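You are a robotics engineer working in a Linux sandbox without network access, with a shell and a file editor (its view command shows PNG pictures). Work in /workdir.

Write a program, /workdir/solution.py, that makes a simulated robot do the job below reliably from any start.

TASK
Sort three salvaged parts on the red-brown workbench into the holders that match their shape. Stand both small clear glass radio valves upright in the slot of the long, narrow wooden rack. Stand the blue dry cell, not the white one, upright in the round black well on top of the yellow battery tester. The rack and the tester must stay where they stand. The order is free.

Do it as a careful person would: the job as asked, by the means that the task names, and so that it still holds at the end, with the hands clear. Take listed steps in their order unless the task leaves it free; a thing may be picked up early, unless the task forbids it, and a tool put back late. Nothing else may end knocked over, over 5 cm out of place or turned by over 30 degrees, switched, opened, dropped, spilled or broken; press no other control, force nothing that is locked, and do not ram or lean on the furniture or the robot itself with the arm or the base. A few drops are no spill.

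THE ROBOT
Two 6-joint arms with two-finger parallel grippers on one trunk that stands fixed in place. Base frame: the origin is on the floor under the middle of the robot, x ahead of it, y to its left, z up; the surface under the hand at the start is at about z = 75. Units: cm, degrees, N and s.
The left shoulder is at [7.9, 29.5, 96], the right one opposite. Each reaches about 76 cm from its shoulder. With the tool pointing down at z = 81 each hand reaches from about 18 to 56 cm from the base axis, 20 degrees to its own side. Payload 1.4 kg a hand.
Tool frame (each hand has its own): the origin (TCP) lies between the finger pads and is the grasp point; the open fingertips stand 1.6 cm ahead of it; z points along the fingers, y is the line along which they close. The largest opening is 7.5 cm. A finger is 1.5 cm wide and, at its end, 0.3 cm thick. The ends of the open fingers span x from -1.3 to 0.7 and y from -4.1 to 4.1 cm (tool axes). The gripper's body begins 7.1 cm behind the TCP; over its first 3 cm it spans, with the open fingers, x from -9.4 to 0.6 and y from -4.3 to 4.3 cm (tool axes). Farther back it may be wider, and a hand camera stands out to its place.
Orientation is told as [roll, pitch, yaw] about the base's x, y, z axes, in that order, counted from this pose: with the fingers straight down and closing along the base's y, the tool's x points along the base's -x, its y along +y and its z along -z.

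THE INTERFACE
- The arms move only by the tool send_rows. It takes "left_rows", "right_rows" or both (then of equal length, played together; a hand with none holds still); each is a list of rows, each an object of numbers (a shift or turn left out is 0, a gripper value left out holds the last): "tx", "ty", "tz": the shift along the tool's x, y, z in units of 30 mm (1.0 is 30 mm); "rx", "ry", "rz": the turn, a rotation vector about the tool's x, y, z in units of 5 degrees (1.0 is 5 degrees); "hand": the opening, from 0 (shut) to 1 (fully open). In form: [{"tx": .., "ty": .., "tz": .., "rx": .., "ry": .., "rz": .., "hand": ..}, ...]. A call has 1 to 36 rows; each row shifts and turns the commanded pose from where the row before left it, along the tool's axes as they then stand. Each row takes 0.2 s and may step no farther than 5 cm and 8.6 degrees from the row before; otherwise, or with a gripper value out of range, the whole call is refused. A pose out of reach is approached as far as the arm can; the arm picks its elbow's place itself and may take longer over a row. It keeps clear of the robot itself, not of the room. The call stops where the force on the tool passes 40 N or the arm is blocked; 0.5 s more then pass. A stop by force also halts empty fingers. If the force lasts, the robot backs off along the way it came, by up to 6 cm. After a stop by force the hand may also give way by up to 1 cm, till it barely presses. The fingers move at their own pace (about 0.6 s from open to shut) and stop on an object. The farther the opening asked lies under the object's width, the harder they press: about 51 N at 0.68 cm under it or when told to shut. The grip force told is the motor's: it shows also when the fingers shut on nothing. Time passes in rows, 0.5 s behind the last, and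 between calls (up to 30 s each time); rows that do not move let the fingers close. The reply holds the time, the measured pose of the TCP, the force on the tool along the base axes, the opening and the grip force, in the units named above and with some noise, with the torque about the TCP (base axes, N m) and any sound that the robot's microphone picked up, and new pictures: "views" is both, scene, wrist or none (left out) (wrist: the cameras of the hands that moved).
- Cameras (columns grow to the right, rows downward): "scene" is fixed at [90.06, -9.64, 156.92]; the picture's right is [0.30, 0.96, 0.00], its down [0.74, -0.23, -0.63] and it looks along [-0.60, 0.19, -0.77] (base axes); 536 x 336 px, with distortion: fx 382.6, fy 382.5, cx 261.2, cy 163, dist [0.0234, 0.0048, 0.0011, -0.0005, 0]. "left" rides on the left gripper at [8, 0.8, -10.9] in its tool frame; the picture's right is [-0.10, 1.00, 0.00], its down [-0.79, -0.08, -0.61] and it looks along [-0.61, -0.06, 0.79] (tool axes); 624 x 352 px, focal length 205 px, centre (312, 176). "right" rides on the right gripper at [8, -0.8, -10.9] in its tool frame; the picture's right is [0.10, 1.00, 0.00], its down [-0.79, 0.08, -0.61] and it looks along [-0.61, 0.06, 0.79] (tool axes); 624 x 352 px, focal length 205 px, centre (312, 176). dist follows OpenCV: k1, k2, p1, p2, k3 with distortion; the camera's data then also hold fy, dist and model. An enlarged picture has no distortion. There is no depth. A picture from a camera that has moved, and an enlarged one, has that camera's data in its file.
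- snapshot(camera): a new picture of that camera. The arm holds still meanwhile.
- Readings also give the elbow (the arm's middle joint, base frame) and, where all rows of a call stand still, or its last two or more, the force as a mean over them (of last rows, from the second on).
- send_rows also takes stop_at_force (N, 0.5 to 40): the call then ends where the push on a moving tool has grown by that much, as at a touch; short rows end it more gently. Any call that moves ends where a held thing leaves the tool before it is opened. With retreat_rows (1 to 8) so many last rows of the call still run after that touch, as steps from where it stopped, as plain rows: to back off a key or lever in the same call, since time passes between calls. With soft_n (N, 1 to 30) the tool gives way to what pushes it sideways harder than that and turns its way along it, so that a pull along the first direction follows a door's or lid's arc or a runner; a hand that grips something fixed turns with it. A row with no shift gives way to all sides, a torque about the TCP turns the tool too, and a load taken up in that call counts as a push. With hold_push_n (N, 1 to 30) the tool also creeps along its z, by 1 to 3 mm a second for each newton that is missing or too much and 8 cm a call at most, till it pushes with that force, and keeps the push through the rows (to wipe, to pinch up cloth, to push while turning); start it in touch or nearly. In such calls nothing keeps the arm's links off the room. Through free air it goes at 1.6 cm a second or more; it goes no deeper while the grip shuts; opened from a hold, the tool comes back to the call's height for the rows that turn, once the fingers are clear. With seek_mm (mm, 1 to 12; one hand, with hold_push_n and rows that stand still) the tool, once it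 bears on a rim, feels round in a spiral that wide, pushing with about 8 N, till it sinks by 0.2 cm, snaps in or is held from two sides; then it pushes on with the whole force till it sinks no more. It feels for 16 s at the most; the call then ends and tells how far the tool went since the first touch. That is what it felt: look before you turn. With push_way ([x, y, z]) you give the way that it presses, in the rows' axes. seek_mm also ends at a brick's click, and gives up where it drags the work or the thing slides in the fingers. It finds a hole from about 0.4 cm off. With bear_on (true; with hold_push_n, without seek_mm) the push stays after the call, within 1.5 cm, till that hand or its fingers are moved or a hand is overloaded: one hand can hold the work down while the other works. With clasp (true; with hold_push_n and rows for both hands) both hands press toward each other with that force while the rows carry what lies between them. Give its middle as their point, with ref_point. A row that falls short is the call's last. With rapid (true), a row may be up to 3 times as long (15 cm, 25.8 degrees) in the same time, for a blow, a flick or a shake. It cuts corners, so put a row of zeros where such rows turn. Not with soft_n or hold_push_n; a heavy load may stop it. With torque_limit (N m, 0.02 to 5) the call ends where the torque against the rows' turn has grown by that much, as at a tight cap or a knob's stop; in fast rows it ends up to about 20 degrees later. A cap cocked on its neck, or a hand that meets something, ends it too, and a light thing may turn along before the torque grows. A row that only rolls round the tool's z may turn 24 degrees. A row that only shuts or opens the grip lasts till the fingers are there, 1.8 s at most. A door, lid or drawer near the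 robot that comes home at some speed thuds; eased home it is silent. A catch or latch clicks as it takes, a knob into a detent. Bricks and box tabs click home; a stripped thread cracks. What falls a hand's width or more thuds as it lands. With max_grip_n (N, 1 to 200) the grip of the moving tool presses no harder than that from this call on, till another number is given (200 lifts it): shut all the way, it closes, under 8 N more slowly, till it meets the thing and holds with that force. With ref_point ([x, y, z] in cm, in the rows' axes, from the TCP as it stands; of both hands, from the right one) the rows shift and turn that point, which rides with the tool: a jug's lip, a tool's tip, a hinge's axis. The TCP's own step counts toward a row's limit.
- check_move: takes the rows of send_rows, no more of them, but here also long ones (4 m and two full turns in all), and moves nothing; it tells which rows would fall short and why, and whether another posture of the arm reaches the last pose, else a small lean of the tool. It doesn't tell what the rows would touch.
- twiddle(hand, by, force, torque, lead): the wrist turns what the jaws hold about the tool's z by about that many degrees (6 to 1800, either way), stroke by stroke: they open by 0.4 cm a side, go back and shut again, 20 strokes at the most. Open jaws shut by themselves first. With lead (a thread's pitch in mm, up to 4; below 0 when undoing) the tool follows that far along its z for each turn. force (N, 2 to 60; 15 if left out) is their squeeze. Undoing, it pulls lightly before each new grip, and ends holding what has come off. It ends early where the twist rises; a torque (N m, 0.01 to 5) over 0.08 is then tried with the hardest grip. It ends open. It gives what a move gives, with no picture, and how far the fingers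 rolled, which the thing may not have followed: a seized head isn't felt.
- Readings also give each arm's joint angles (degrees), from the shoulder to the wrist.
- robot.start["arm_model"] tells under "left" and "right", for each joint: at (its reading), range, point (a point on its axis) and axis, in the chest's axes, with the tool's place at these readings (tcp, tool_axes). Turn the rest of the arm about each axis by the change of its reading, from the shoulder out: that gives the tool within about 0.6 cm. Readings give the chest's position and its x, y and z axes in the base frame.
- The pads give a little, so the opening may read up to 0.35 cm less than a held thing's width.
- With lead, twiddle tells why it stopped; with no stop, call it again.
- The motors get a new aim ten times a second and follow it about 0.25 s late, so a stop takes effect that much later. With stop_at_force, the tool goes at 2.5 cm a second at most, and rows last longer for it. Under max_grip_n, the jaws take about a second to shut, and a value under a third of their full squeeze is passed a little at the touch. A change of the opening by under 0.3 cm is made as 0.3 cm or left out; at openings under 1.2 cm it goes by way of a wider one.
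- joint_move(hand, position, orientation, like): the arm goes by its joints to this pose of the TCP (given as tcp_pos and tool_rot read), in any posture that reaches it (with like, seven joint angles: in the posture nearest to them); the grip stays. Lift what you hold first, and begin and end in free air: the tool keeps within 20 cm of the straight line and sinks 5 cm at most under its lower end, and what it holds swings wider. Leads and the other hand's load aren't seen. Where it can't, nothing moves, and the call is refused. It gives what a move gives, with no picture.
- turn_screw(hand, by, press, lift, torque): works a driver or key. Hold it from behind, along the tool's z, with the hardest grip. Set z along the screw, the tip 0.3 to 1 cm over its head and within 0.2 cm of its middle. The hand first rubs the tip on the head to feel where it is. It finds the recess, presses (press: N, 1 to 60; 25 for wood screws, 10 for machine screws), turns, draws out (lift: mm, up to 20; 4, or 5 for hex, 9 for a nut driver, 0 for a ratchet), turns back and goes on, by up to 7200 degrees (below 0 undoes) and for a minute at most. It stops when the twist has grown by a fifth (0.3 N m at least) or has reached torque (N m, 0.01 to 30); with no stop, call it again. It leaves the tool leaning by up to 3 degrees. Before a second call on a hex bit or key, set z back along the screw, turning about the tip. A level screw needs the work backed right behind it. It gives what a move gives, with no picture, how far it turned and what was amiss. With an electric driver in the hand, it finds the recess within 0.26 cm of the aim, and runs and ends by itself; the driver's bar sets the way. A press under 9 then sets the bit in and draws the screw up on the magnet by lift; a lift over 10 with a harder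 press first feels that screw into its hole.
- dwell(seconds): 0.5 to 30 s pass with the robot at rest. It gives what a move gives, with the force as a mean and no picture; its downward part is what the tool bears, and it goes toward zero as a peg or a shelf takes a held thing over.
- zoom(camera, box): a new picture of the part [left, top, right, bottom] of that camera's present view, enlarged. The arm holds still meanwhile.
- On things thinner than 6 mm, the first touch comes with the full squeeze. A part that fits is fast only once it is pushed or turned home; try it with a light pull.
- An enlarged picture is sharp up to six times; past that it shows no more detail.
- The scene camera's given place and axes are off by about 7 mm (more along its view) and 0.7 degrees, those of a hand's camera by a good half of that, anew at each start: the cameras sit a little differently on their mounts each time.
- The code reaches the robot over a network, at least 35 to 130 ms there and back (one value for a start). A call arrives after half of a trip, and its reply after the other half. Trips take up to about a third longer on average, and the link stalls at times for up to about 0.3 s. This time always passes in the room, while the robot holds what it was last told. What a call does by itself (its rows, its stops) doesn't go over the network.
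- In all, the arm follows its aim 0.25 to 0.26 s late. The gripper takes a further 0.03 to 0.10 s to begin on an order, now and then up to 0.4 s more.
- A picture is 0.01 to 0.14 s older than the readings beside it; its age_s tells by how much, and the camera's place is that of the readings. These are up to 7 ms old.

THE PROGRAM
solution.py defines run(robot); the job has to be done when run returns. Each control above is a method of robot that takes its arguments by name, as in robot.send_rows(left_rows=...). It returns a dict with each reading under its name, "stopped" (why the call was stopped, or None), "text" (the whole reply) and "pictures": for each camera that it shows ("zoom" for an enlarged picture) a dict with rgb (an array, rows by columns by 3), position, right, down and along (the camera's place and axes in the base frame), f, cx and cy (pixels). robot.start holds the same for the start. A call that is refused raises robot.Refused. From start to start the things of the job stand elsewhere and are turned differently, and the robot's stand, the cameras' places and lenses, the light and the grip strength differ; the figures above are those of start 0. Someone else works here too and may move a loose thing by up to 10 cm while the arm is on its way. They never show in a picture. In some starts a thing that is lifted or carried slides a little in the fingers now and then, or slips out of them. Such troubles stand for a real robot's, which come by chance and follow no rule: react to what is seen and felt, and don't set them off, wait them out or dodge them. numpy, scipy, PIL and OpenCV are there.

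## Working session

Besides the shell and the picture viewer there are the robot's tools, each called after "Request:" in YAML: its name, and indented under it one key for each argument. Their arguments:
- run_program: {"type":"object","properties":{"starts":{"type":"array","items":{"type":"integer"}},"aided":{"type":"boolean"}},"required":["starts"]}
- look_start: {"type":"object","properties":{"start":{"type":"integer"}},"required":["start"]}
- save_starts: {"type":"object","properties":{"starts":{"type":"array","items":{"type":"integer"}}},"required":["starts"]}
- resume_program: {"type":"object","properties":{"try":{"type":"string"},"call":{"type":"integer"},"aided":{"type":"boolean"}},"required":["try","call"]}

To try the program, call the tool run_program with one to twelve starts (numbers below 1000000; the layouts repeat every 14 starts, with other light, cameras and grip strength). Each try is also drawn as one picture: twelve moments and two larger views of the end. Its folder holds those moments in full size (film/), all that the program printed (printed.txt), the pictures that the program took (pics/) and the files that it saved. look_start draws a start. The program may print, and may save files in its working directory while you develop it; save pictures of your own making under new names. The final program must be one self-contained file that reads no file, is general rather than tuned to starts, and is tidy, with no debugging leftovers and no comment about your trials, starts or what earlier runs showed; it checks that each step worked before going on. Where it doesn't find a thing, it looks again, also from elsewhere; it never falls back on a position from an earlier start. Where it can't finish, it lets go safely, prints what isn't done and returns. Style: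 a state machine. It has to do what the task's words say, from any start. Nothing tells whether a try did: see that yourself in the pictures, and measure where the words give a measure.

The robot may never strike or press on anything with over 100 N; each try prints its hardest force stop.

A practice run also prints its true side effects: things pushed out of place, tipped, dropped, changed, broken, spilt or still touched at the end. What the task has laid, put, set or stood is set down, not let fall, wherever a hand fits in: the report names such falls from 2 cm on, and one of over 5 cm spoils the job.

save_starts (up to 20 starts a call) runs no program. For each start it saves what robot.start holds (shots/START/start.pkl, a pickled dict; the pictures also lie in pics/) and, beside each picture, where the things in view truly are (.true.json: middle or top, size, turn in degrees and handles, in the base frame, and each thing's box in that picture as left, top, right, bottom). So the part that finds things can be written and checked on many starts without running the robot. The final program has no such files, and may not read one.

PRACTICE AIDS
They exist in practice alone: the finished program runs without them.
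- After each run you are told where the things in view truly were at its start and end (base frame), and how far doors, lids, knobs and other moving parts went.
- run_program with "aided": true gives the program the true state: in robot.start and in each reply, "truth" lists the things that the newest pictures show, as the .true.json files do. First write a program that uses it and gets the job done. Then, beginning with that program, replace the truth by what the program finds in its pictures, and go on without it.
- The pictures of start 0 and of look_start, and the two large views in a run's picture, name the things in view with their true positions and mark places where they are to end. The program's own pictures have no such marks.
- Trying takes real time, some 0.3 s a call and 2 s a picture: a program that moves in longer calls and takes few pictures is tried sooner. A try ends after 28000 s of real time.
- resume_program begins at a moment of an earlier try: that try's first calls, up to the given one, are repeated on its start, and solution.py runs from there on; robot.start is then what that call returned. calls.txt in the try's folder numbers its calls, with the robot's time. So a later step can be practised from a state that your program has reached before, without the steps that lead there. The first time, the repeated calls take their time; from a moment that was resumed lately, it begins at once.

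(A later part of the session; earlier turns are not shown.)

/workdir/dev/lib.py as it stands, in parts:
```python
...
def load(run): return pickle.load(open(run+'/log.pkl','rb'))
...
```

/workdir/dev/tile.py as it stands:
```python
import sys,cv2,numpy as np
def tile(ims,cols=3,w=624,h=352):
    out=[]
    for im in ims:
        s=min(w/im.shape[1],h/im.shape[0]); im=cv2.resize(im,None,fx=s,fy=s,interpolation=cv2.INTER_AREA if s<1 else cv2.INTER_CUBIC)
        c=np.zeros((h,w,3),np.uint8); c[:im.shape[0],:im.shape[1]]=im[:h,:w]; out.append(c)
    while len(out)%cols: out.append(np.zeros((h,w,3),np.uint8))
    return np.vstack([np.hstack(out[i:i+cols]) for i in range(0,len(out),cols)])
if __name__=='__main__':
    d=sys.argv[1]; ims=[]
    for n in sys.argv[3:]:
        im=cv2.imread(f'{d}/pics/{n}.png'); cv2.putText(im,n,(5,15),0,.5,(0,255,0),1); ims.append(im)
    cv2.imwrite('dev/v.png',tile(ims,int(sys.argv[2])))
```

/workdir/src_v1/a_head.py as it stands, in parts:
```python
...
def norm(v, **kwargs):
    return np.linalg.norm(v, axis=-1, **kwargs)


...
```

```bash
cd /workdir; cat src/h_job.py; cat dev/build.sh; cat dev/dbg.py; cat dev/rec.py
```

```text
# ---------------------------------------------------------------- the state machine

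GRIP_FORCE = 15
GATE = 0.4  # the height over the rim at which a part is centred
CLEAR = 0.17  # under this height it may touch the rim, and would drag the holder sideways
MOST_SETBACKS = 12


class State(Enum):
    SURVEY = auto()
    SEARCH = auto()
    PLAN = auto()
    APPROACH = auto()
    STRADDLE = auto()
    GRASP = auto()
    CARRY = auto()
    HOVER = auto()
    ALIGN = auto()
    SINK = auto()
    BACK_OFF = auto()
    PUT_BACK = auto()
    RELEASE = auto()
    CHECK = auto()
    FINISH = auto()
    END = auto()


class Job:
    """Each state is the method of its name, which returns the state that follows."""

    def __init__(self, robot):
        self.robot = robot
        self.arms = [Arm(robot, side) for side in ("left", "right")]
        self.scene = Camera(robot, "scene")
        places = grid(np.arange(14, 84, BLOCK), span(64, BLOCK), [BENCH_Z])
        self.places = places[np.min([norm((places - arm.linkage.base)[:, :2]) for arm in self.arms], 0) < 76]
        self.bare = self.places[:0]
        self.holders, self.loose, self.bystanders = [], [], []
        self.phantoms = []  # things that a hand camera did not find where they were thought to be
        self.made = []  # moves that ended in a holder
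        self.shunned, self.setbacks, self.dead_ends = [], 0, 0
        self.move = self.seen = self.load = self.descent = self.refuges = None

    def run(self):
        state = State.SURVEY
        while state is not State.END:
            try:
                state = getattr(self, state.name.lower())()
            except self.robot.Refused as refusal:
                print(f"The robot refused a step in {state.name}: {refusal}")
                state = self.setback() if self.setbacks < 2 * MOST_SETBACKS else State.END
        for kind, holder in HOLDER_OF.items():
            if self.undone(kind):
                print(f"Not done: {self.undone(kind)} x {kind.name} not seen standing in the {holder.name}.")

    def setback(self, pose=None):
        """Count a step that failed, shun its pose from now on, and go on from a safe state."""
        self.setbacks += 1
        if pose is not None:
            self.shunned.append((self.move.arm, pose))
        if self.load and self.load.present():
            return State.PUT_BACK
        return State.RELEASE if self.descent else State.SURVEY

    # ---- finding things and planning

    def undone(self, kind):
        return WANTED[kind] - sum(move.confirmed and move.part.kind is kind for move in self.made)

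    def missing(self, kind):
        return self.undone(kind) - sum(thing.kind is kind for thing in self.holders + self.loose)

    def placed(self):
        return [move.result() for move in self.made]

    def planner(self):
        things = self.holders + self.loose + self.placed() + self.bystanders
        return Planner(self.arms, things, self.bare, self.shunned)

    def park(self, but=None):
        for arm in self.arms:
            if arm is not but:
                arm.park()

    def take_stock(self, camera, excluded=()):
        """Add what a camera shows of the things that are still missing."""
        view = camera.overview(self.places)
        for kind in (kind for kind in WANTED if self.missing(kind) > 0):
            known = [thing for thing in excluded if thing.kind is kind]
            known += self.loose + self.placed() if kind in HOLDER_OF else []
            for thing in recognise(kind, camera, view, self.places, self.missing(kind), known):
                (self.loose if kind in HOLDER_OF else self.holders).append(thing)
                for move in self.made:
                    move.holder = thing if move.holder.kind is kind else move.holder
        return view

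    def tie_in(self, holder):
        """Place a holder that a hand camera found as the scene camera places its neighbours."""
        kind = holder.kind
        view = self.scene.look(holder.pose(kind.hull(4.0)))
        match = view.seek(kind.shape, holder.pose, 4.0, grid([0], [0], [-4, 0, 4]), [3, 3, 0.4])
        if match.score > 0.7 * kind.least_score:
            ray = match.pose.p - view.camera.p
            holder.pose = levelled(match.pose.shifted(ray * (kind.level - match.pose.p[2]) / ray[2]), kind.level)

    def refute(self, thing):
        self.phantoms.append(thing)
        self.holders = [holder for holder in self.holders if holder is not thing]
        return self.setback()

    def survey(self):
        """Find the holders and the loose parts with the scene camera."""
        self.load, self.loose = None, []
        if self.setbacks > MOST_SETBACKS or not any(self.undone(kind) for kind in HOLDER_OF):
            return State.FINISH
        self.park()
        view = self.take_stock(self.scene, self.phantoms)
        self.bystanders = recognise(WHITE_CELL, self.scene, view, self.places, 1, self.loose + self.placed())
        shown = self.places[view.inside(view.project(self.places), 40)]
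        self.bare = shown[[is_bare(view, place) for place in shown]]
        return State.SEARCH if any(self.missing(kind) > 0 for kind in WANTED) else State.PLAN

    def search(self):
        """Look over the bench with the hand cameras for what the scene camera missed."""
        for bearing, arm in product((-25, 15, -60), self.arms):
            if any(self.missing(kind) > 0 for kind in WANTED):
                self.park(but=arm)
                yaw = bearing * arm.sign
                arm.travel(Pose(arm.linkage.base + turn(yaw * UP) @ [35, 0, 1], tool_rotation(yaw, 22)),
                           opening=FULL_OPENING, step=2.0, rest=10)
                known = list(self.holders)
                self.take_stock(arm)
                for holder in (holder for holder in self.holders if holder not in known):
                    self.tie_in(holder)
        return State.PLAN

    def plan(self):
        """Choose the next move. A seat is free again once its part has turned up elsewhere."""
        self.made = [move for move in self.made if move.confirmed or self.missing(move.part.kind) > 0]
        self.move = self.planner().best(self.loose)
        if self.move.cost < np.inf:
            return State.APPROACH
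        self.phantoms, self.dead_ends = [], self.dead_ends + 1
        return State.SURVEY if self.dead_ends < 2 else State.FINISH

    # ---- taking a part

    def approach(self):
        """Bring the hand camera to the part and find it, telling it from a twin nearby."""
        arm, part = self.move.arm, self.move.part
        self.park(but=arm)
        goal = lookout(arm, self.move.pick, part, CRUISE_Z)
        if not arm.travel(goal, opening=2 * part.kind.radius + SPARE_OPENING, rest=8):
            return self.setback(self.move.pick)
        arm.calibrate()
        self.seen = sight(arm, part.kind, part.pose, 4.0)
        for twin in self.loose + self.placed() + self.bystanders:
            offset = part.pose.p - twin.pose.p
            if twin.kind.shape is part.kind.shape and 0 < norm(offset) < 11:
                suspect = self.seen or sight(arm, twin.kind, twin.pose, 4.0)
                if suspect and norm(suspect.p - twin.pose.p) < 5:
                    self.seen = sight(arm, part.kind, suspect.shifted(offset), 1.5) or self.seen
        return State.STRADDLE if self.seen else self.refute(part)

    def straddle(self):
        """Steer the open fingers down along the part till its grip point lies between them."""
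        arm, kind, pick = self.move.arm, self.move.part.kind, self.move.pick
        moved = arm.descend(Pose(self.seen((kind.height + 2.6) * UP), pick.R))
        for step in range(10):
            self.seen = sight(arm, kind, self.seen, 1.0 if step else 2.0) if moved else None
            if not self.seen:
                break
            offset = self.seen(kind.grip_height * UP) - arm.pose.p
            aside, along = offset @ arm.pose.R[:, 1], offset @ self.seen.axis
            if max(abs(aside) / 0.13, abs(along) / 0.22, norm(offset) / 0.35) < (1 if step < 7 else 1.7):
                return State.GRASP
            across = offset - along * self.seen.axis
            descent = max(along, -2.2 if norm(across) < 0.7 else 0)
            moved = arm.nudge(arm.pose.p, across + descent * self.seen.axis, pick.R)
        return self.setback(pick)

    def grasp(self):
        arm, part = self.move.arm, self.move.part
        load = Load(arm, part.kind, self.seen)
        arm.grip(0, max_grip_n=GRIP_FORCE)
        if not load.present():
            arm.grip(2 * part.kind.radius + SPARE_OPENING)
            return self.setback(self.move.pick)
        self.load, self.refuges = load, iter([self.seen.p, *self.planner().spots(part.pose.p)[:2]])
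        return State.CARRY

    # ---- carrying it and setting it down

    def carry(self):
        """Lift the part over all that stands, bring it to the holder and find that."""
        move, load, arm = self.move, self.load, self.move.arm
        route = np.linspace(move.pick.p, move.place.p, 20)[:, :2]
        tops = [top for thing in self.placed() for x, y, _, top in thing.posts() if norm(route - (x, y)).min() < 16]
        floor = max(tops + [BENCH_Z + VALVE.height]) + 2.8 + max(self.seen.p[2] - BENCH_Z, 0)
        if not (arm.nudge(arm.pose.p, UP, move.pick.R) and arm.rise(floor + load.kind.grip_height) and load.present()):
            return self.setback()
        load.watch()
        for higher in (0, 4):
            height = floor + higher + max(arm.pose.p[2] - load.pose.p[2], load.kind.grip_height)
            if not (arm.travel(lookout(arm, move.place, move.holder, height), rest=8) and load.present()):
                return self.setback(move.place if load.present() else None)
            load.watch()
            kind, pose = move.holder.kind, move.holder.pose
            if kind is BARE_SPOT:
                pose = pose.shifted(self.seen.p - move.part.pose.p)
            else:
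                pose = sight(arm, kind, pose, 4.0 + higher / 2, load.blind_spots())
            if pose:
                self.descent = Descent(load, Thing(kind, pose), move.seat, move.place.R)
                return State.HOVER
        return self.refute(move.holder)

    def proceed(self, went_well, state):
        return state if went_well else self.setback(self.move.place)

    def hover(self):
        """Hold the part upright over its seat."""
        return self.proceed(self.descent.hover(), State.SINK if self.descent.kind is BARE_SPOT else State.ALIGN)

    def align(self):
        """Bring its foot to just over the rim and centre it there."""
        d = self.descent
        if d.height > GATE + 0.25 and not d.blocked:
            return self.proceed(d.step(min(d.height - GATE, 1.0), centre=True), State.ALIGN)
        if norm(d.miss) < d.kind.tolerance or d.entered:
            return State.SINK
        if d.height < CLEAR or d.blocked:
            return State.BACK_OFF
        return self.proceed(d.step(min(d.height - GATE + 0.1, 0.0), centre=True), State.ALIGN)

    def sink(self):
        """Lower it step by step till it bears on something."""
        d = self.descent
        if d.seated:
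            return State.RELEASE
        if d.kind is BARE_SPOT:
            return self.proceed(d.height > -2.5 and d.step(0.45, centre=d.height > 1.5), State.SINK)
        if d.blocked or not d.entered and norm(d.miss) > 2 * d.kind.tolerance:
            return State.BACK_OFF
        if d.entered:
            drop = 0.55 if d.height + d.kind.depth > 0.5 else 0.35
            centre = norm(d.miss) > 1.3 * d.kind.tolerance and d.pressed < 0.2
        else:
            drop, centre = max(d.height, 0.1) + 0.3, d.height > CLEAR
        return self.proceed(d.step(drop, centre), State.SINK)

    def back_off(self):
        """Lift it straight off the rim for another try."""
        d = self.descent
        if d.blocked and abs(d.height) < 0.4 and norm(d.miss) < 2 * d.kind.tolerance:
            d.learn_from_rim()
        return self.proceed(d.step(-max(GATE - d.height, 0.3) - 1.3 * d.pressed, centre=False), State.ALIGN)

    def put_back(self):
        """Head for the bench: where the part was taken from, else another bare spot.
        When none of them will do, retrace the grasp."""
        arm, pick, refuge = self.move.arm, self.move.pick, next(self.refuges, None)
        spot = self.seen.p if refuge is None else refuge
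        rotation = turn((arm.linkage.bearing(spot) - arm.linkage.bearing(self.seen.p)) * UP) @ pick.R
        self.descent = Descent(self.load, Thing(BARE_SPOT, Pose(spot)), np.zeros(3), rotation)
        arm.rise(CRUISE_Z + 1)
        if refuge is None:
            arm.descend(Pose(spot + self.load.kind.grip_height * UP, rotation))
        return State.RELEASE if refuge is None else State.HOVER

    def release(self):
        """Ease off, open the fingers and draw them up off the part."""
        d, arm = self.descent, self.move.arm
        self.seen = self.load.pose
        arm.send([arm.pose.shifted(0.8 * d.pressed * UP)] * 2)
        arm.grip(2 * self.load.kind.radius + 1.2)
        self.load = self.descent = None
        arm.travel(arm.pose.shifted(4.2 * UP))
        if d.kind is BARE_SPOT:
            return State.SURVEY
        self.move.seat = d.holder.inverse()(self.seen.p) * [1, 0, 0] + d.kind.floor * UP
        self.made.append(self.move)
        return State.CHECK

    # ---- checking and ending

    def inspect(self, move):
        """Whether a part stands in its seat, by the scene camera or else by a hand camera."""
        part, depth = move.result(), move.holder.kind.depth
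        self.park()
        if stands(self.scene, part.kind, part.pose, 2.0, depth):
            return True
        move.arm.travel(lookout(move.arm, move.place, move.holder, CRUISE_Z + 1), opening=FULL_OPENING, rest=8)
        holder = sight(move.arm, move.holder.kind, move.holder.pose, 4.0)
        return bool(holder) and stands(move.arm, part.kind, Pose(holder(move.seat)), 1.5, depth)

    def check(self):
        """See that the part just set stands in its seat; after the last one, that all still do."""
        move = self.move
        move.confirmed = stands(move.arm, move.part.kind, self.seen, 1.0, move.holder.kind.depth) or self.inspect(move)
        if len(self.made) == sum(WANTED[kind] for kind in HOLDER_OF):
            for earlier in self.made[:-1]:
                earlier.confirmed = self.inspect(earlier)
        return State.SURVEY if move.confirmed else self.setback(move.place)

    def finish(self):
        self.park()
        return State.END


def run(robot):
    Job(robot).run()
#!/bin/sh
cd /workdir
if [ "$1" = clean ]; then cat src/*.py > solution.py; else cat src/*.py dev/rec.py dev/dbg.py > solution.py; fi
python3 -c "exec(compile(open('solution.py').read(),'s','exec'),{'__name__':'__main__'})" && wc -l solution.py


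# ======== debugging tail
import pickle, traceback, time as _time
np.set_printoptions(precision=2, suppress=True, linewidth=200)
TR = []; FITS = []; RB = [None]
def T(*a):
    r = RB[0]; t = next((x[2]['time'] for x in r.log[::-1] if 'time' in x[2]), 0)
    TR.append(f"[{len(r.log)-1:3d} {t:5.0f}] " + " ".join(f"{x:.2f}" if isinstance(x, (float, np.floating)) else str(x) for x in a))
def _wrap(cls, name, after=None, before=None):
    f = getattr(cls, name)
    def g(s, *a, **k):
        if before: before(s, *a, **k)
        r = f(s, *a, **k)
        if after: after(s, r, *a, **k)
        return r
    setattr(cls, name, g)
STATES = []
for _st in State:
    if _st is not State.END:
        def _b(s, _n=_st.name): RB[0].tag = _n; STATES.append(_n); T('==', _n)
        _wrap(Job, _st.name.lower(), before=_b)
def _tilt(R, ref=UP): return float(np.degrees(np.arccos(np.clip(R[:, 2] @ ref, -1, 1))))
def _sname(shape):
    if isinstance(shape, Sunk): return _sname(shape.shape)
    return {id(VALVE_SHAPE): 'valve', id(CELL_SHAPE): 'cell', id(WELL_SHAPE): 'well', id(RACK_SHAPE): 'rack'}.get(id(shape), 'fingers')
_depth = [0]
def _pre(s, *a, **k): _depth[0] += 1
def _rec(kind):
    def after(s, r, shape, pose, *a, **k):
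        if kind == 'seek': _depth[0] -= 1
        if _depth[0] == 0 and s.size[0] < 700:
            FITS.append((len(RB[0].log) - 1, kind, _sname(shape), r.score, r.pose.p, r.pose.R, s.camera.p, s.camera.R, pose.p, pose.R, np.packbits(s.hidden)))
            T('      ', kind, _sname(shape), r.score, r.pose.p, 'd', r.pose.p - pose.p, 'tilt', _tilt(r.pose.R))
    return after
_wrap(View, 'seek', _rec('seek'), _pre); _wrap(View, 'fit', _rec('fit'))
def _plan(s, r):
    p = s.move
    T('  things', [(t.kind.name, t.pose.p.round(1).tolist()) for t in s.holders + s.loose + s.placed() + s.bystanders])
    if p.arm: T('  plan', p.cost, p.arm.side, p.part.kind.name, p.part.pose.p, '->', p.holder.kind.name, p.holder.pose(p.seat), 'lean', _tilt(-p.pick.R))
_wrap(Job, 'plan', _plan)
_wrap(Arm, 'travel', lambda s, r, *g, **k: T('   travel', s.side, r, g[-1].p, 'err', s.pose.p - g[-1].p))
_p0 = [None]
def _nb(s, *a): _p0[0] = s.pose
_wrap(Arm, 'nudge', lambda s, r, point, shift, R: T('   nudge', r, shift, 'got', s.pose(_p0[0].inverse()(point)) - point, 'F', np.array(RB[0].log[-1][2][s.side + '_force'])), _nb)
_wrap(Arm, 'grip', lambda s, r, *a, **k: T('   grip', a, s.opening))
_wrap(Arm, 'calibrate', lambda s, r: T('   calib', s.calibrated, difference(s.true_mount, s.mount)))
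def _held(s, r, *a): T('    held', s.held.p, 'dtilt', _tilt(s.held.R, s.taken.axis), 'sunk', a[0] if a else '', 'open', s.arm.opening)
_wrap(Load, 'watch', _held)
_wrap(Descent, 'measure', lambda s, r, drop: T('    measure', r, 'h', s.height, 'miss', s.miss, 'pressed', s.pressed, 'bias', s.bias))
_run = run
def run(robot):
    RB[0] = r = Recorder(robot); t0 = _time.process_time()
    try: _run(r)
    except Exception:
        TR.append(traceback.format_exc()); print(traceback.format_exc()[-400:])
    T('end cpu', _time.process_time() - t0)
    S = ''.join({'SURVEY': ' S', 'SEARCH': 'H', 'APPROACH': 'A', 'GRASP': 'G', 'HOVER': 'h', 'BACK_OFF': 'b', 'PUT_BACK': 'P', 'RELEASE': 'R', 'CHECK': 'C', 'FINISH': 'F'}.get(n, '') for n in STATES); print(S, len(r.log))
    open('trace.txt', 'w').write('\n'.join(TR) + '\n'); pickle.dump(FITS, open('fits.pkl', 'wb')); r.save()


class Recorder:
    Refused = None
    def __init__(s, robot):
        s.r = robot; s.start = robot.start; s.log = [('start', {}, robot.start)]; s.Refused = robot.Refused; s.tag = ''
    def __getattr__(s, n):
        def call(**k):
            r = getattr(s.r, n)(**k); s.log.append((s.tag or n, k, {a: b for a, b in r.items() if a != 'text' or r.get('stopped')})); return r
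        return call
    def save(s):
        import pickle; pickle.dump(s.log, open('log.pkl', 'wb'))
```

```bash
cd /workdir; ls runs | tail -30; ls runs/017_start40; head -120 runs/017_start40/trace.txt; df -h /workdir | tail -1
```

```text
015_start11
015_start12
015_start5
015_start6
015_start8
015_start9
016_start28
016_start29
016_start30
016_start31
016_start32
016_start33
016_start34
016_start35
016_start36
016_start37
016_start38
016_start6
017_start39
017_start40
017_start41
017_start42
017_start43
017_start44
017_start45
017_start46
017_start47
017_start48
017_start49
017_start51
calls.txt
film
film.png
fits.pkl
log.pkl
pics
printed.txt
solution.py
trace.txt
[  0     0] == SURVEY
[  1     2]    travel left True [ 28.    37.99 100.  ] err [-0.09  0.   -0.39]
[  2     6]    travel right True [ 28.   -38.01 100.  ] err [-0.11  0.02  0.07]
[ 11     6]        fit rack 0.78 [63.96  1.53 76.01] d [0.07 0.05 0.25] tilt 1.66
[ 12     6]        fit well 0.92 [ 56.39 -17.66  78.15] d [0.07 0.11 0.24] tilt 0.32
[ 13     6]        fit valve 0.59 [47.87  6.05 75.17] d [-0.   -0.    0.06] tilt 0.18
[ 14     6]        fit cell 0.72 [32.54 -8.04 75.08] d [0.07 0.   0.04] tilt 0.56
[ 15     6]        fit cell 0.63 [ 50.19 -30.66  75.13] d [0.05 0.07 0.07] tilt 0.30
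[ 16     6]        fit cell 0.30 [43.82 65.29 74.91] d [-0.06  0.   -0.01] tilt 1.07
[ 17     6]        fit cell 0.29 [47.77 61.36 74.9 ] d [-0.06 -0.   -0.  ] tilt 0.94
[ 18     6]        fit cell 0.29 [52.8  56.41 74.83] d [-0.05  0.04 -0.05] tilt 0.75
[ 18     6] == SEARCH
[ 19    25]    travel left True [37.72 15.2  97.  ] err [-0.11  0.29  0.4 ]
[ 26    25]        fit valve 0.34 [ 56.05 -64.85  72.83] d [-0.11  0.65  0.23] tilt 1.89
[ 27    25]        fit valve 0.33 [ 55.44 -63.16  72.79] d [-0.12  0.52  0.2 ] tilt 4.61
[ 28    25]        fit valve 0.31 [ 53.66 -57.85  74.76] d [ 0.11 -0.45 -0.12] tilt 6.54
[ 29    31]    travel left True [ 28.    37.99 100.  ] err [ 0.44 -0.48 -0.03]
[ 30    38]    travel right True [ 37.72 -15.22  97.  ] err [-0.16 -0.14  0.18]
[ 37    38]        fit valve 0.70 [49.39  8.87 77.33] d [-0.48 -0.67  0.65] tilt 3.02
[ 37    38] == PLAN
[ 37    38]   things [('rack', [64.0, 1.5, 75.0]), ("tester's well", [56.4, -17.7, 78.0]), ('valve', [47.9, 6.0, 75.0]), ('blue cell', [32.5, -8.0, 75.0]), ('valve', [49.4, 8.9, 75.0]), ('white cell', [50.2, -30.7, 75.0])]
[ 37    38]   plan 6.40 right blue cell [32.54 -8.04 75.  ] -> tester's well [ 56.39 -17.66  78.  ] lean 30.00
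[ 37    38] == APPROACH
[ 38    46]    travel right True [ 30.16 -10.01  88.  ] err [ 0.34 -0.2  -0.26]
[ 39    46]        seek fingers 0.80 [ 30.41 -10.51  87.91] d [-0.1  -0.33  0.17] tilt 150.87
[ 39    46]    calib True [-0.17  0.21  0.29 -0.03  0.02  0.2 ]
[ 40    46]        seek cell 0.77 [33.17 -5.09 76.21] d [0.63 2.96 1.21] tilt 4.04
[ 40    46] == STRADDLE
[ 41    51]    travel right True [33.   -5.59 83.79] err [0.06 0.38 0.74]
[ 42    51]        seek cell 0.77 [32.85 -5.28 75.97] d [-0.32 -0.19 -0.24] tilt 5.45
[ 43    52]    nudge True [-0.52 -0.85 -0.09] got [-0.53 -0.81 -0.03] F [ 3.   1.3 -0.9]
[ 44    52]        seek cell 0.79 [32.91 -5.32 76.1 ] d [ 0.06 -0.04  0.13] tilt 5.72
[ 45    55]    nudge True [ 0.12  0.05 -2.2 ] got [-0.06 -0.22 -2.48] F [-1.1 -0.9  1.7]
[ 46    55]        seek cell 0.78 [32.88 -5.47 75.89] d [-0.02 -0.15 -0.21] tilt 5.79
[ 47    56]    nudge True [ 0.23  0.28 -2.09] got [ 0.    0.03 -2.2 ] F [-1.4 -1.2  0.6]
[ 48    56]        seek cell 0.80 [32.8  -5.55 75.85] d [-0.09 -0.08 -0.05] tilt 5.59
[ 48    56] == GRASP
[ 49    60]    grip (0,) 1.31
[ 49    60] == CARRY
[ 50    61]    nudge True [0. 0. 1.] got [0.14 0.1  1.25] F [ 2.7  2.7 -2. ]
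[ 51    64]    travel right False [32.67 -5.99 88.2 ] err [-0.08 -0.09 -1.8 ]
[ 51    64] == SURVEY
[ 52    65]    travel right True [32.59 -6.08 90.  ] err [-0.22 -0.24 -0.62]
[ 53    70]    travel right True [ 28.   -38.01 100.  ] err [0.01 0.39 0.17]
[ 62    70]        fit valve 0.58 [47.87  6.05 75.18] d [-0.   -0.    0.06] tilt 0.27
[ 63    70]        fit cell 0.72 [32.78 -8.34 75.1 ] d [0.09 0.01 0.07] tilt 0.62
[ 64    70]        fit cell 0.62 [ 50.2  -30.64  75.16] d [0.06 0.08 0.09] tilt 0.23
[ 65    70]        fit cell 0.30 [43.82 65.3  74.91] d [-0.06  0.   -0.01] tilt 1.06
[ 66    70]        fit cell 0.30 [53.39 55.79 74.87] d [-0.05  0.02 -0.03] tilt 0.91
[ 67    70]        fit cell 0.28 [47.76 61.37 74.88] d [-0.06 -0.   -0.02] tilt 0.93
[ 67    70] == SEARCH
[ 68    79]    travel left True [37.72 15.2  97.  ] err [-0.31  0.27  0.04]
[ 75    79]        fit valve 0.35 [ 56.06 -65.03  72.86] d [-0.07  0.6   0.19] tilt 1.54
[ 76    79]        fit valve 0.32 [ 53.88 -58.59  74.55] d [ 0.14 -0.43 -0.13] tilt 6.27
[ 77    85]    travel left True [ 28.    37.99 100.  ] err [ 0.47 -0.46 -0.05]
[ 78    91]    travel right True [ 37.72 -15.22  97.  ] err [-0.27 -0.63 -0.02]
[ 85    91]        fit valve 0.69 [49.67  9.17 77.11] d [-0.43 -0.58  0.55] tilt 2.98
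[ 85    91] == PLAN
[ 85    91]   things [('rack', [64.0, 1.5, 75.0]), ("tester's well", [56.4, -17.7, 78.0]), ('valve', [47.9, 6.0, 75.0]), ('blue cell', [32.8, -8.3, 75.0]), ('valve', [49.7, 9.2, 75.0]), ('white cell', [50.2, -30.6, 75.0])]
[ 85    91]   plan 6.40 right blue cell [32.78 -8.34 75.  ] -> tester's well [ 56.39 -17.66  78.  ] lean 30.00
[ 85    91] == APPROACH
[ 86   100]    travel right True [ 30.37 -10.29  88.  ] err [ 0.47  0.07 -0.11]
[ 86   100]    calib True [-0.17  0.21  0.29 -0.03  0.02  0.2 ]
[ 87   100]        seek cell 0.73 [33.36 -5.47 76.23] d [0.59 2.88 1.23] tilt 4.17
[ 87   100] == STRADDLE
[ 88   104]    travel right True [33.13 -5.97 83.81] err [0.1  0.17 0.72]
[ 89   104]        seek cell 0.74 [33.14 -5.58 75.87] d [-0.22 -0.11 -0.36] tilt 4.72
[ 90   106]    nudge True [-0.27 -0.32 -2.24] got [-0.35 -0.45 -2.25] F [0.3 0.6 2.7]
[ 91   106]        seek cell 0.78 [33.08 -5.78 75.93] d [-0.06 -0.2   0.06] tilt 5.78
[ 92   108]    nudge True [ 0.02  0.02 -2.21] got [-0.09 -0.03 -2.25] F [0.9 0.3 3.1]
[ 93   108]        seek cell 0.81 [33.   -5.86 75.84] d [-0.08 -0.08 -0.09] tilt 5.84
[ 93   108] == GRASP
[ 94   111]    grip (0,) 1.31
[ 94   111] == CARRY
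[ 95   113]    nudge True [0. 0. 1.] got [0.1  0.04 1.09] F [ 2.2  1.2 -2.3]
[ 96   115]    travel right True [32.88 -6.2  88.19] err [-0.24 -0.36 -0.35]
[ 97   115]        fit cell 0.35 [ 1.61 -0.    3.76] d [-0.08 -0.   -0.08] tilt 156.42
[ 97   115]        seek cell 0.73 [2.33 0.01 4.77] d [0.65 0.01 0.94] tilt 154.90
[ 97   115]        seek cell 0.73 [2.32 0.01 4.82] d [0.64 0.01 0.99] tilt 154.54
[ 97   115]     held [2.33 0.01 4.77] dtilt 1.59 sunk  open 1.30
[ 98   122]    travel right True [ 54.65 -18.08  89.44] err [0.07 0.6  1.13]
[ 99   122]        fit cell 0.71 [2.33 0.   4.78] d [-0.   -0.01  0.01] tilt 154.85
[ 99   122]        seek cell 0.72 [2.32 0.   4.82] d [-0.01 -0.01  0.04] tilt 154.63
[ 99   122]        seek cell 0.71 [2.32 0.   4.87] d [-0.02 -0.01  0.09] tilt 154.05
[ 99   122]     held [2.33 0.   4.78] dtilt 1.63 sunk  open 1.30
[100   122]        seek well 0.88 [ 57.77 -15.91  79.02] d [1.38 1.75 1.02] tilt 4.81
[100   122] == HOVER
[101   127]    travel right True [ 57.17 -16.27  88.41] err [ 0.21 -0.34  0.36]
[102   127]        fit cell 0.70 [ 2.33 -0.    4.79] d [ 0. -0.  0.] tilt 154.72
[102   127]        seek cell 0.71 [ 2.33 -0.    4.81] d [ 0.   -0.    0.02] tilt 154.51
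[102   127]        seek cell 0.70 [ 2.34 -0.    4.75] d [ 0.01 -0.01 -0.04] tilt 155.05
[102   127]     held [ 2.33 -0.    4.79] dtilt 1.75 sunk -2.35 open 1.30
[103   127]        seek well 0.90 [ 57.65 -15.76  78.88] d [-0.12  0.15 -0.14] tilt 4.99
[103   127]        fit well 0.90 [ 57.65 -15.76  78.87] d [-0.12  0.15 -0.14] tilt 4.96
[103   127]        fit well 0.90 [ 57.66 -15.76  78.87] d [ 0.  0. -0.] tilt 5.00
[103   127]     measure True h 2.99 miss [ 0.37 -0.44] pressed 0.00 bias [0. 0. 0.]
[103   127] == ALIGN
[104   129]    nudge True [-0.3  0.5 -1. ] got [-0.25  0.4  -0.9 ] F [-0.8 -0.7  1.8]
[105   129]        fit cell 0.70 [ 2.34 -0.    4.79] d [ 0. -0.  0.] tilt 154.67
[105   129]        seek cell 0.71 [ 2.34 -0.    4.78] d [ 0.01 -0.   -0.01] tilt 154.73
[105   129]        seek cell 0.70 [ 2.34 -0.    4.82] d [ 0.01 -0.    0.04] tilt 154.09
[105   129]     held [ 2.34 -0.    4.79] dtilt 1.80 sunk -1.84 open 1.30
[106   129]        seek well 0.90 [ 57.57 -15.72  78.82] d [-0.09  0.03 -0.05] tilt 5.00
[106   129]        fit well 0.90 [ 57.57 -15.72  78.82] d [-0.08  0.04 -0.05] tilt 5.00
[106   129]        fit well 0.90 [ 57.57 -15.72  78.82] d [ 0.  0. -0.] tilt 5.01
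[106   129]     measure True h 2.11 miss [ 0.13 -0.08] pressed 0.04 bias [0. 0. 0.]
[106   129] == ALIGN
[107   131]    nudge True [-0.07  0.14 -1.  ] got [-0.34  0.1  -1.28] F [-6.  -2.8  0.3]
[108   131]        fit cell 0.70 [ 2.37 -0.01  4.77] d [ 0.03 -0.   -0.02] tilt 154.33
[108   131]        seek cell 0.70 [ 2.38 -0.01  4.77] d [ 0.04 -0.01 -0.02] tilt 154.19
[108   131]        seek cell 0.70 [ 2.36 -0.01  4.83] d [ 0.03 -0.    0.04] tilt 153.57
[108   131]     held [ 2.37 -0.01  4.77] dtilt 2.14 sunk -0.96 open 1.30
[109   131]        seek well 0.89 [ 57.5  -15.78  78.8 ] d [-0.07 -0.06 -0.02] tilt 5.02
[109   131]        fit well 0.89 [ 57.5  -15.78  78.8 ] d [-0.07 -0.06 -0.02] tilt 5.02
[109   131]        fit well 0.89 [ 57.5  -15.78  78.8 ] d [ 0.  0. -0.] tilt 5.03
[109   131]     measure True h 0.87 miss [-0.25  0.05] pressed 0 bias [0. 0. 0.]
[109   131] == ALIGN
[110   132]    nudge True [ 0.28 -0.02 -0.46] got [ 0.46 -0.03 -0.14] F [-1.2 -0.6  1.3]
[111   132]        fit cell 0.69 [ 2.35 -0.01  4.79] d [-0.02  0.    0.01] tilt 154.39
[111   132]        seek cell 0.70 [ 2.35 -0.01  4.8 ] d [-0.02  0.    0.03] tilt 154.32
/dev/vda        252G  8.9G   73G  11% /
```

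```bash
cd /workdir; sed -n 45,60p runs/017_start40/calls.txt | cut -c1-400; cat runs/017_start40/printed.txt; python3 - <<'E'
import pickle
L=pickle.load(open('runs/017_start40/log.pkl','rb'))
for i in (49,50,51,52):
    t,k,r=L[i]
    print(i,t,{a:b for a,b in r.items() if a.startswith('right_') and 'joint' not in a or a in('stopped','text','time')})
    print(len(k.get('right_rows',[])))
E
```

```text
45 54.6 s send_rows
46 54.6 s zoom
47 56.5 s send_rows
48 56.6 s zoom
49 59.6 s send_rows
50 61.4 s send_rows
51 63.7 s send_rows
52 65.0 s send_rows
53 70.2 s send_rows
54 70.3 s zoom
55 70.4 s zoom
56 70.5 s zoom
57 70.5 s zoom
58 70.6 s zoom
59 70.7 s zoom
60 70.8 s zoom
 SHAG SHAGhRC SHAGhRC SHAGhbRC SF 332
49 GRASP {'stopped': None, 'time': 59.6, 'right_tcp_pos': [32.53, -6.09, 79.81], 'right_tool_rot': [-1.2, -28.5, 39.7], 'right_force': [-0.2, -0.8, 1.5], 'right_mean force': [-0.21, -0.64, 1.37], 'right_ft_torque': [-0.04, 0.06, -0.01], 'right_grip_width': 1.31, 'right_finger_force': 13.3, 'right_elbow': [13.7, -22.91, 120.99]}
3
50 CARRY {'stopped': None, 'time': 61.4, 'right_tcp_pos': [32.67, -5.99, 81.06], 'right_tool_rot': [-1.2, -30.8, 39.6], 'right_force': [2.7, 2.7, -2.0], 'right_mean force': [3.33, 3.12, -2.1], 'right_ft_torque': [0.0, 0.02, 0.0], 'right_grip_width': 1.31, 'right_finger_force': 12.9, 'right_elbow': [12.72, -23.7, 121.41]}
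6
51 CARRY {'stopped': 'stopped in row 6 (right hand): the held thing left the tool; the commanded pose is now the measured one', 'text': "time: 63.7\nleft_tcp_pos: [28.51, 37.53, 100.05]\nleft_tool_rot: [-0.3, -5.8, 19.6]\nleft_force: [-0.3, -0.5, 0.1]\nleft_ft_torque: [0.03, -0.01, -0.01]\nleft_grip_width: 7.5\nleft_finger_force: 0.1\nleft_joint angles: [-18.8, -3.2, 0.0, 102.3, 75.0, 89.8, 0.8]\nleft_elbow: [6.53, 30.21, 122.39]\nright_tcp_pos: [32.59, -6.08, 86.4]\nright_tool_rot: [-1.1, -30.4, 39.7]\nright_force: [-0.8, -0.5, 0.4]\nright_ft_torque: [0.01, -0.02, 0.02]\nright_grip_width: 0.0\nright_finger_force: 10.6\nright_joint angles: [42.9, 8.0, 0.0, 126.2, 15.5, 92.8, 2.8]\nright_elbow: [10.2, -26.09, 122.1]\nright joints allow a turn about the tool's z of: [120.0, -120.0]\nchest position: [0.0, -0.01, 96.0]\nchest axes: [[1.0, 0.0, 0.0], [0.0, 1.0, 0.0], [0.0, 0.0, 1.0]]\nstopped in row 6 (right hand): the held thing left the tool; the commanded pose is now the measured one", 'time': 63.7, 'right_tcp_pos': [32.59, -6.08, 86.4], 'right_tool_rot': [-1.1, -30.4, 39.7], 'right_force': [-0.8, -0.5, 0.4], 'right_ft_torque': [0.01, -0.02, 0.02], 'right_grip_width': 0.0, 'right_finger_force': 10.6, 'right_elbow': [10.2, -26.09, 122.1]}
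7
52 SURVEY {'stopped': None, 'time': 65.0, 'right_tcp_pos': [32.37, -6.32, 89.38], 'right_tool_rot': [-1.2, -29.6, 39.7], 'right_force': [0.8, 0.3, -3.9], 'right_ft_torque': [0.04, -0.05, 0.05], 'right_grip_width': 0.0, 'right_finger_force': 9.2, 'right_elbow': [9.1, -27.1, 122.29]}
4
```

View /workdir/runs/017_start40/film.png

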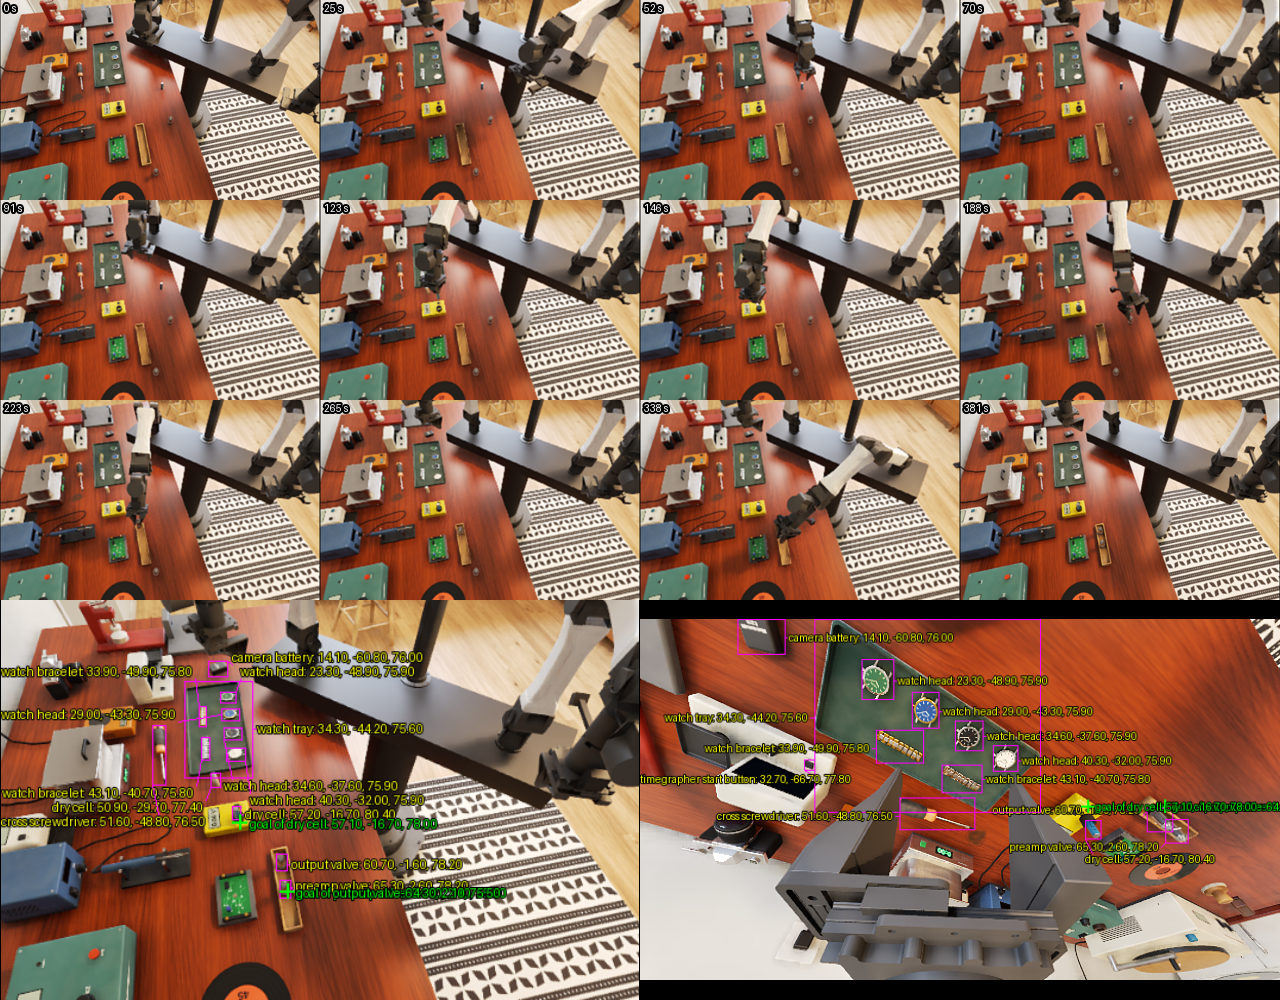

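```bash
cd /workdir; grep -n -E "things|plan |== (SURVEY|SEARCH|BACK)" runs/017_start40/trace.txt | cut -c1-260; cd dev; cat ev.py; python3 ev.py '01[5-7]_*' | tail -30
```

```text
1:[  0     0] == SURVEY
12:[ 18     6] == SEARCH
21:[ 37    38]   things [('rack', [64.0, 1.5, 75.0]), ("tester's well", [56.4, -17.7, 78.0]), ('valve', [47.9, 6.0, 75.0]), ('blue cell', [32.5, -8.0, 75.0]), ('valve', [49.4, 8.9, 75.0]), ('white cell', [50.2, -30.7, 75.0])]
22:[ 37    38]   plan 6.40 right blue cell [32.54 -8.04 75.  ] -> tester's well [ 56.39 -17.66  78.  ] lean 30.00
42:[ 51    64] == SURVEY
51:[ 67    70] == SEARCH
59:[ 85    91]   things [('rack', [64.0, 1.5, 75.0]), ("tester's well", [56.4, -17.7, 78.0]), ('valve', [47.9, 6.0, 75.0]), ('blue cell', [32.8, -8.3, 75.0]), ('valve', [49.7, 9.2, 75.0]), ('white cell', [50.2, -30.6, 75.0])]
60:[ 85    91]   plan 6.40 right blue cell [32.78 -8.34 75.  ] -> tester's well [ 56.39 -17.66  78.  ] lean 30.00
184:[134   146] == SURVEY
192:[149   153] == SEARCH
200:[167   173]   things [('rack', [64.0, 1.5, 75.0]), ("tester's well", [56.4, -17.7, 78.0]), ('valve', [47.9, 6.0, 75.0]), ('valve', [49.6, 9.1, 75.0]), ('blue cell', [56.4, -17.7, 78.0]), ('white cell', [50.2, -30.7, 75.0])]
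201:[167   173]   plan 7.20 right valve [47.87  6.05 75.  ] -> rack [59.72 -2.72 75.5 ] lean 48.00
332:[223   242] == SURVEY
339:[237   250] == SEARCH
349:[257   271]   things [('rack', [64.0, 1.5, 75.0]), ("tester's well", [56.4, -17.7, 78.0]), ('valve', [74.0, 17.0, 75.0]), ('blue cell', [56.4, -17.7, 78.0]), ('valve', [60.3, -2.1, 75.5]), ('white cell', [50.2, -30.7, 75.0])]
350:[257   271]   plan 21.89 left valve [73.97 16.97 75.  ] -> rack [65.02  2.59 75.5 ] lean 56.00
436:[299   343] == BACK_OFF
502:[329   375] == SURVEY
# events in aided runs: slides in the fingers (by estimate), things moved while not held (by truth)
from lib import *
for run in [r for a in sys.argv[1:] for r in sorted(glob.glob('/workdir/runs/'+a),key=lambda s:(s.split('_')[0],int(s.split('start')[1])))]:
    tr=open(run+'/trace.txt').read().split('\n'); out=[]; prev=None
    for l in tr:
        if '== GRASP' in l: prev=None
        m=re.search(r' held \[(.*?)\] dtilt ([\d.]+)',l)
        if m:
            p=np.array(m.group(1).split(),float); t=float(m.group(2))
            if prev is not None and (norm(p-prev[0])>.3 or abs(t-prev[1])>4): out.append(f'slide@{l[1:4].strip()} {norm(p-prev[0]):.1f}cm {t:.0f}deg')
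            if prev is None and t>5: out.append(f'tilt@{l[1:4].strip()} {t:.0f}')
            prev=(p,t)
    L=load(run); last={}
    for i,(tag,k,r) in enumerate(L):
        if tag in('CARRY','HOVER','ALIGN','SINK','BACK_OFF','RELEASE','PUT_BACK'): 
            last={n:v for n,v in last.items() if 'valve' not in n and n!='blue' or 'rack' in n}; continue
        for t in r.get('truth',[]):
            n=t['name']
            if n=='dry cell' and 'centre' in t: n='white' if abs(t['yaw']+15)<1.5 or abs(t['yaw']-75)<1.5 else 'blue'
            if 'centre' in t and n in('blue','white','preamp valve','output valve','valve rack','battery tester'):
                c=np.array(t['centre'])
                if n in last and norm(c-last[n])>.5: out.append(f'{n} moved@{i} {tag} {norm(c-last[n]):.1f}')
                last[n]=c
    if out: print(os.path.basename(run),'; '.join(out))
015_start9 tilt@151 6
016_start35 slide@209 0.6cm 7deg
```

```bash
cd /workdir; for d in runs/017_*; do echo $d $(cat $d/printed.txt); done; cat dev/des.py; ls shots | head -50 | tr '\n' ' '; ls dev
```

```text
runs/017_start39 SAGhRC SHAGhRC SAGhRC SF 227
runs/017_start40 SHAG SHAGhRC SHAGhRC SHAGhbRC SF 332
runs/017_start41 SAGhRC SAGhbbRC SAGhbRC SF 243
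runs/017_start42 SAGhbRC SAGhRC SAGhRC SF 213
runs/017_start43 SAGhRC SAGhbRC SAGhRC SF 216
runs/017_start44 SAGhRC SAGhRC SAGhRC SF 184
runs/017_start45 SAGhRC SAGhRC SAGhbRC SF 211
runs/017_start46 SAGhRC SAGhbRC SAGhRC SF 215
runs/017_start47 SAGhRC SAGhRC SAGhRC SF 200
runs/017_start48 SAGhRC SAGhRC SAGhbRC SF 226
runs/017_start49 SAGhRC SAGhbRC SAGhRC SF 209
runs/017_start51 SAGhRC SAGhRC SAGhR SAGhRC SF 253
# compact descent trace: des.py run nth
import sys,re
tr=open(f'/workdir/runs/{sys.argv[1]}/trace.txt').read().split('\n'); n=-1; st=''; nd=''; held=''; sc=''
for l in tr:
    if '== HOVER' in l: n+=1
    if n!=int(sys.argv[2]): continue
    if '==' in l: st=l.split('== ')[1]
    if st in('CHECK','SURVEY'): break
    sq=lambda x:re.sub(r' +',' ',x).replace('[ ','[')
    if 'nudge' in l: nd=sq(l.split('nudge ')[1]).replace('True ','').split(' F ')[0]
    if ' held ' in l: held=sq(l.split('held ')[1].split(' sunk')[0])
    if 'measure' in l: print(l[1:4],st[:5].ljust(5),nd.ljust(44),sq(l.split('measure ')[1]).replace('True ','').replace(' bias [0. 0. 0.]','').replace('pressed','p'),'|',held)
0 1 10 11 12 13 14 15 16 17 18 19 2 3 4 5 6 7 8 9 base.py
build.sh
calls.pkl
ch.py
dbg.py
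des.py
e1.py
e2.py
ed.py
ev.py
exp2.py
exp3.py
fit_cell.pkl
fit_rack.pkl
fit_valve.pkl
fit_well.pkl
held.pkl
ins.py
ins2.py
jk.py
kin.py
lay.pkl
lib.py
m0.png
m1.png
m2.png
m3.png
mont.py
pic.py
plot.py
rec.py
rel.py
rel_cell.pkl
rel_valve.pkl
show.py
t.py
t1.py
t10.py
t11.py
t12.py
t13.py
t14.py
t15.py
t16.py
t17.py
t18.py
t19.py
t2.py
t20.py
t21.py
t22.py
t23.py
t24.py
t25.py
t26.py
t27.py
t28.py
t3.py
t30.py
t31.py
t32.py
t33.py
t34.py
t35.py
t4.py
t5.py
t6.py
t7.py
t8.py
t9.py
tile.py
tr.py
truecam.py
v.png
```

```bash
cd /workdir/dev; cat lib.py; cat t33.py; python3 - <<'E'
import json,glob,numpy as np
for s in range(14):
    T={}
    for f in glob.glob(f'/workdir/shots/{s}/pics/*scene*.true.json'):
        d=json.load(open(f)); d=d if isinstance(d,list) else d.get('things',d)
        v=[(t['name'],np.array(t['centre'])) for t in d if 'centre' in t and ('valve' in t['name'] and 'rack' not in t['name'] or 'dry cell' in t['name'])]
        va=[c for n,c in v if 'valve' in n]; ce=[c for n,c in v if 'cell' in n]
        print(s,[ (n[:3],c[:2].tolist()) for n,c in v], 'vv',round(np.linalg.norm(va[0]-va[1]),1) if len(va)==2 else None,'vc',round(min(np.linalg.norm(a-b) for a in va for b in ce),1), 'cc',round(np.linalg.norm(ce[0]-ce[1]),1) if len(ce)==2 else None)
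E
```

```text
import sys,pickle,glob,re,os,time
sys.path.insert(0,'/workdir/dev')
src=''.join(open(f).read() for f in sorted(glob.glob('/workdir/src/*.py')))
exec(compile(src,'core','exec'))
from tile import tile
np.set_printoptions(precision=2,suppress=True,linewidth=200)
OLD=sorted(glob.glob('/workdir/runs/003_*')+glob.glob('/workdir/runs/006_*'))
def load(run): return pickle.load(open(run+'/log.pkl','rb'))
def foot(t):
    return np.array(t['centre'])-[0,0,(t['foot_top_z'][1]-t['foot_top_z'][0])/2]
def draw(view,items,k=1,text='',crop=None):
    im=cv2.resize(view.rgb[:,:,::-1].astype(np.uint8),None,fx=k,fy=k,interpolation=cv2.INTER_CUBIC)
    for j,(shape,pose) in enumerate(items):
        for u in view.trace(shape,pose,.12 if isinstance(shape,Lathe) else .4)[1]:
            cv2.circle(im,tuple(int(a) for a in ((u+.5)*k-.5)*8),8 if k>1 else 5,[(0,255,0),(255,0,255),(255,255,0),(255,255,255)][j%4],-1,cv2.LINE_AA,3)
    if crop is not None:
        u=view.project(crop[0])*k; w,h=crop[1:]; im=cv2.getRectSubPix(im,(w,h),tuple(float(a) for a in u))
    cv2.putText(im,text,(3,13),0,.45,(0,0,0),3);cv2.putText(im,text,(3,13),0,.45,(255,255,255),1); return im
def save(ims,cols,name='v'): cv2.imwrite(f'/workdir/dev/{name}.png',tile(ims,cols,ims[0].shape[1],ims[0].shape[0]))
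def reading(L,i):
    while 'left_tcp_pos' not in L[i][2]: i-=1
    return L[i][2]
def toolR(rpy): return Rotation.from_euler('xyz',rpy,degrees=True).as_matrix()@np.diag([-1.,1,-1])
def things(L,name,key='centre'):
    for tag,k,r in L:
        c=[t for t in r.get('truth',[]) if t['name']==name and key in t]
        if c: return c
# offline: whole plan sequences from true positions
from lib import *
import json
class Fake:
    def __init__(s,st): s.start=st
def layout(s):
    for run in sorted(glob.glob(f'/workdir/runs/01[123]_start{s}')):
        tr=open(run+'/trace.txt').read(); L=load(run)
        r=things(L,'valve rack','top')[0]; th=eval(re.search(r'things (\[.*\])',tr).group(1))
        return L[0][2],r['yaw'],th
if not os.path.exists('/workdir/dev/lay.pkl'): pickle.dump([layout(s) for s in range(14)],open('/workdir/dev/lay.pkl','wb'))
K={k.name:k for k in (VALVE,CELL,WHITE_CELL,WELL,RACK)}
for s,(st,yaw,th) in enumerate(pickle.load(open('/workdir/dev/lay.pkl','rb'))):
    job=Job(Fake(st)); T=[Thing(K[n],Pose(np.array(p),turn(yaw*UP) if n=='rack' else np.eye(3))) for n,p in th]
    job.holders=[t for t in T if t.kind in(RACK,WELL)]; job.loose=[t for t in T if t.kind in HOLDER_OF]; job.bystanders=[t for t in T if t.kind is WHITE_CELL]
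    job.bare=job.places; out=[]
    while job.loose:
        m=job.planner().best(job.loose)
        if m.cost==np.inf: out.append('NONE'); break
        job.loose.remove(m.part)
        if m.holder.kind is BARE_SPOT: job.loose.append(m.result())
        else: job.made.append(m)
        out.append(f'{m.part.kind.name[0]}{m.arm.side[0]} {m.cost:4.1f} L{np.degrees(np.arccos(-m.pick.R[2,2])):.0f} x{m.seat[0]:4.1f} s{in_sight(m.place.shifted(4*UP),m.holder.tops()).mean():.1f}')
    print(s,' | '.join(out))
0 [('pre', [59.3, 22.8]), ('out', [47.5, 20.8]), ('dry', [28.0, 2.5]), ('dry', [43.8, -29.7])] vv 12.0 vc 26.7 cc 35.9
1 [('pre', [47.1, 19.5]), ('out', [44.8, 1.1]), ('dry', [39.5, -9.6]), ('dry', [47.4, -26.1])] vv 18.5 vc 11.9 cc 18.3
2 [('pre', [49.5, 2.0]), ('out', [38.7, -2.2]), ('dry', [32.1, -5.4]), ('dry', [40.3, -33.2])] vv 11.6 vc 7.3 cc 29.0
3 [('pre', [52.5, 13.8]), ('out', [48.1, 5.4]), ('dry', [42.4, -9.9]), ('dry', [47.4, -26.2])] vv 9.5 vc 16.3 cc 17.0
4 [('pre', [71.3, 16.6]), ('out', [46.6, 17.8]), ('dry', [41.7, -13.1]), ('dry', [47.4, -26.1])] vv 24.7 vc 31.3 cc 14.2
5 [('pre', [55.5, 24.1]), ('out', [55.4, 16.0]), ('dry', [39.9, -10.4]), ('dry', [50.9, -22.6])] vv 8.1 vc 30.6 cc 16.4
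6 [('pre', [49.4, 9.4]), ('out', [46.1, 5.2]), ('dry', [48.2, -15.0]), ('dry', [43.8, -36.8])] vv 5.3 vc 20.3 cc 22.2
7 [('pre', [54.2, 19.7]), ('out', [47.1, 10.5]), ('dry', [33.2, -2.7]), ('dry', [40.3, -33.2])] vv 11.6 vc 19.2 cc 31.3
8 [('pre', [53.2, 7.1]), ('out', [52.8, 16.0]), ('dry', [51.1, -3.8]), ('dry', [47.4, -33.2])] vv 8.9 vc 11.1 cc 29.6
9 [('pre', [32.5, 7.1]), ('out', [35.9, -5.4]), ('dry', [64.3, -13.4])] vv 13.0 vc 29.5 cc None
10 [('pre', [57.9, 19.6]), ('out', [50.1, 7.2]), ('dry', [37.1, -5.7]), ('dry', [47.4, -33.2])] vv 14.6 vc 18.3 cc 29.4
11 [('pre', [68.8, 16.6]), ('out', [54.7, 11.6]), ('dry', [52.3, 5.7]), ('dry', [47.4, -26.2])] vv 15.0 vc 6.4 cc 32.3
12 [('pre', [71.6, 13.8]), ('out', [48.6, 6.9]), ('dry', [33.3, -7.1]), ('dry', [50.9, -29.7])] vv 24.0 vc 20.7 cc 28.6
13 [('pre', [67.8, 11.0]), ('out', [43.2, -11.0]), ('dry', [46.8, -8.5]), ('dry', [43.8, -36.8])] vv 33.0 vc 4.4 cc 28.5
```

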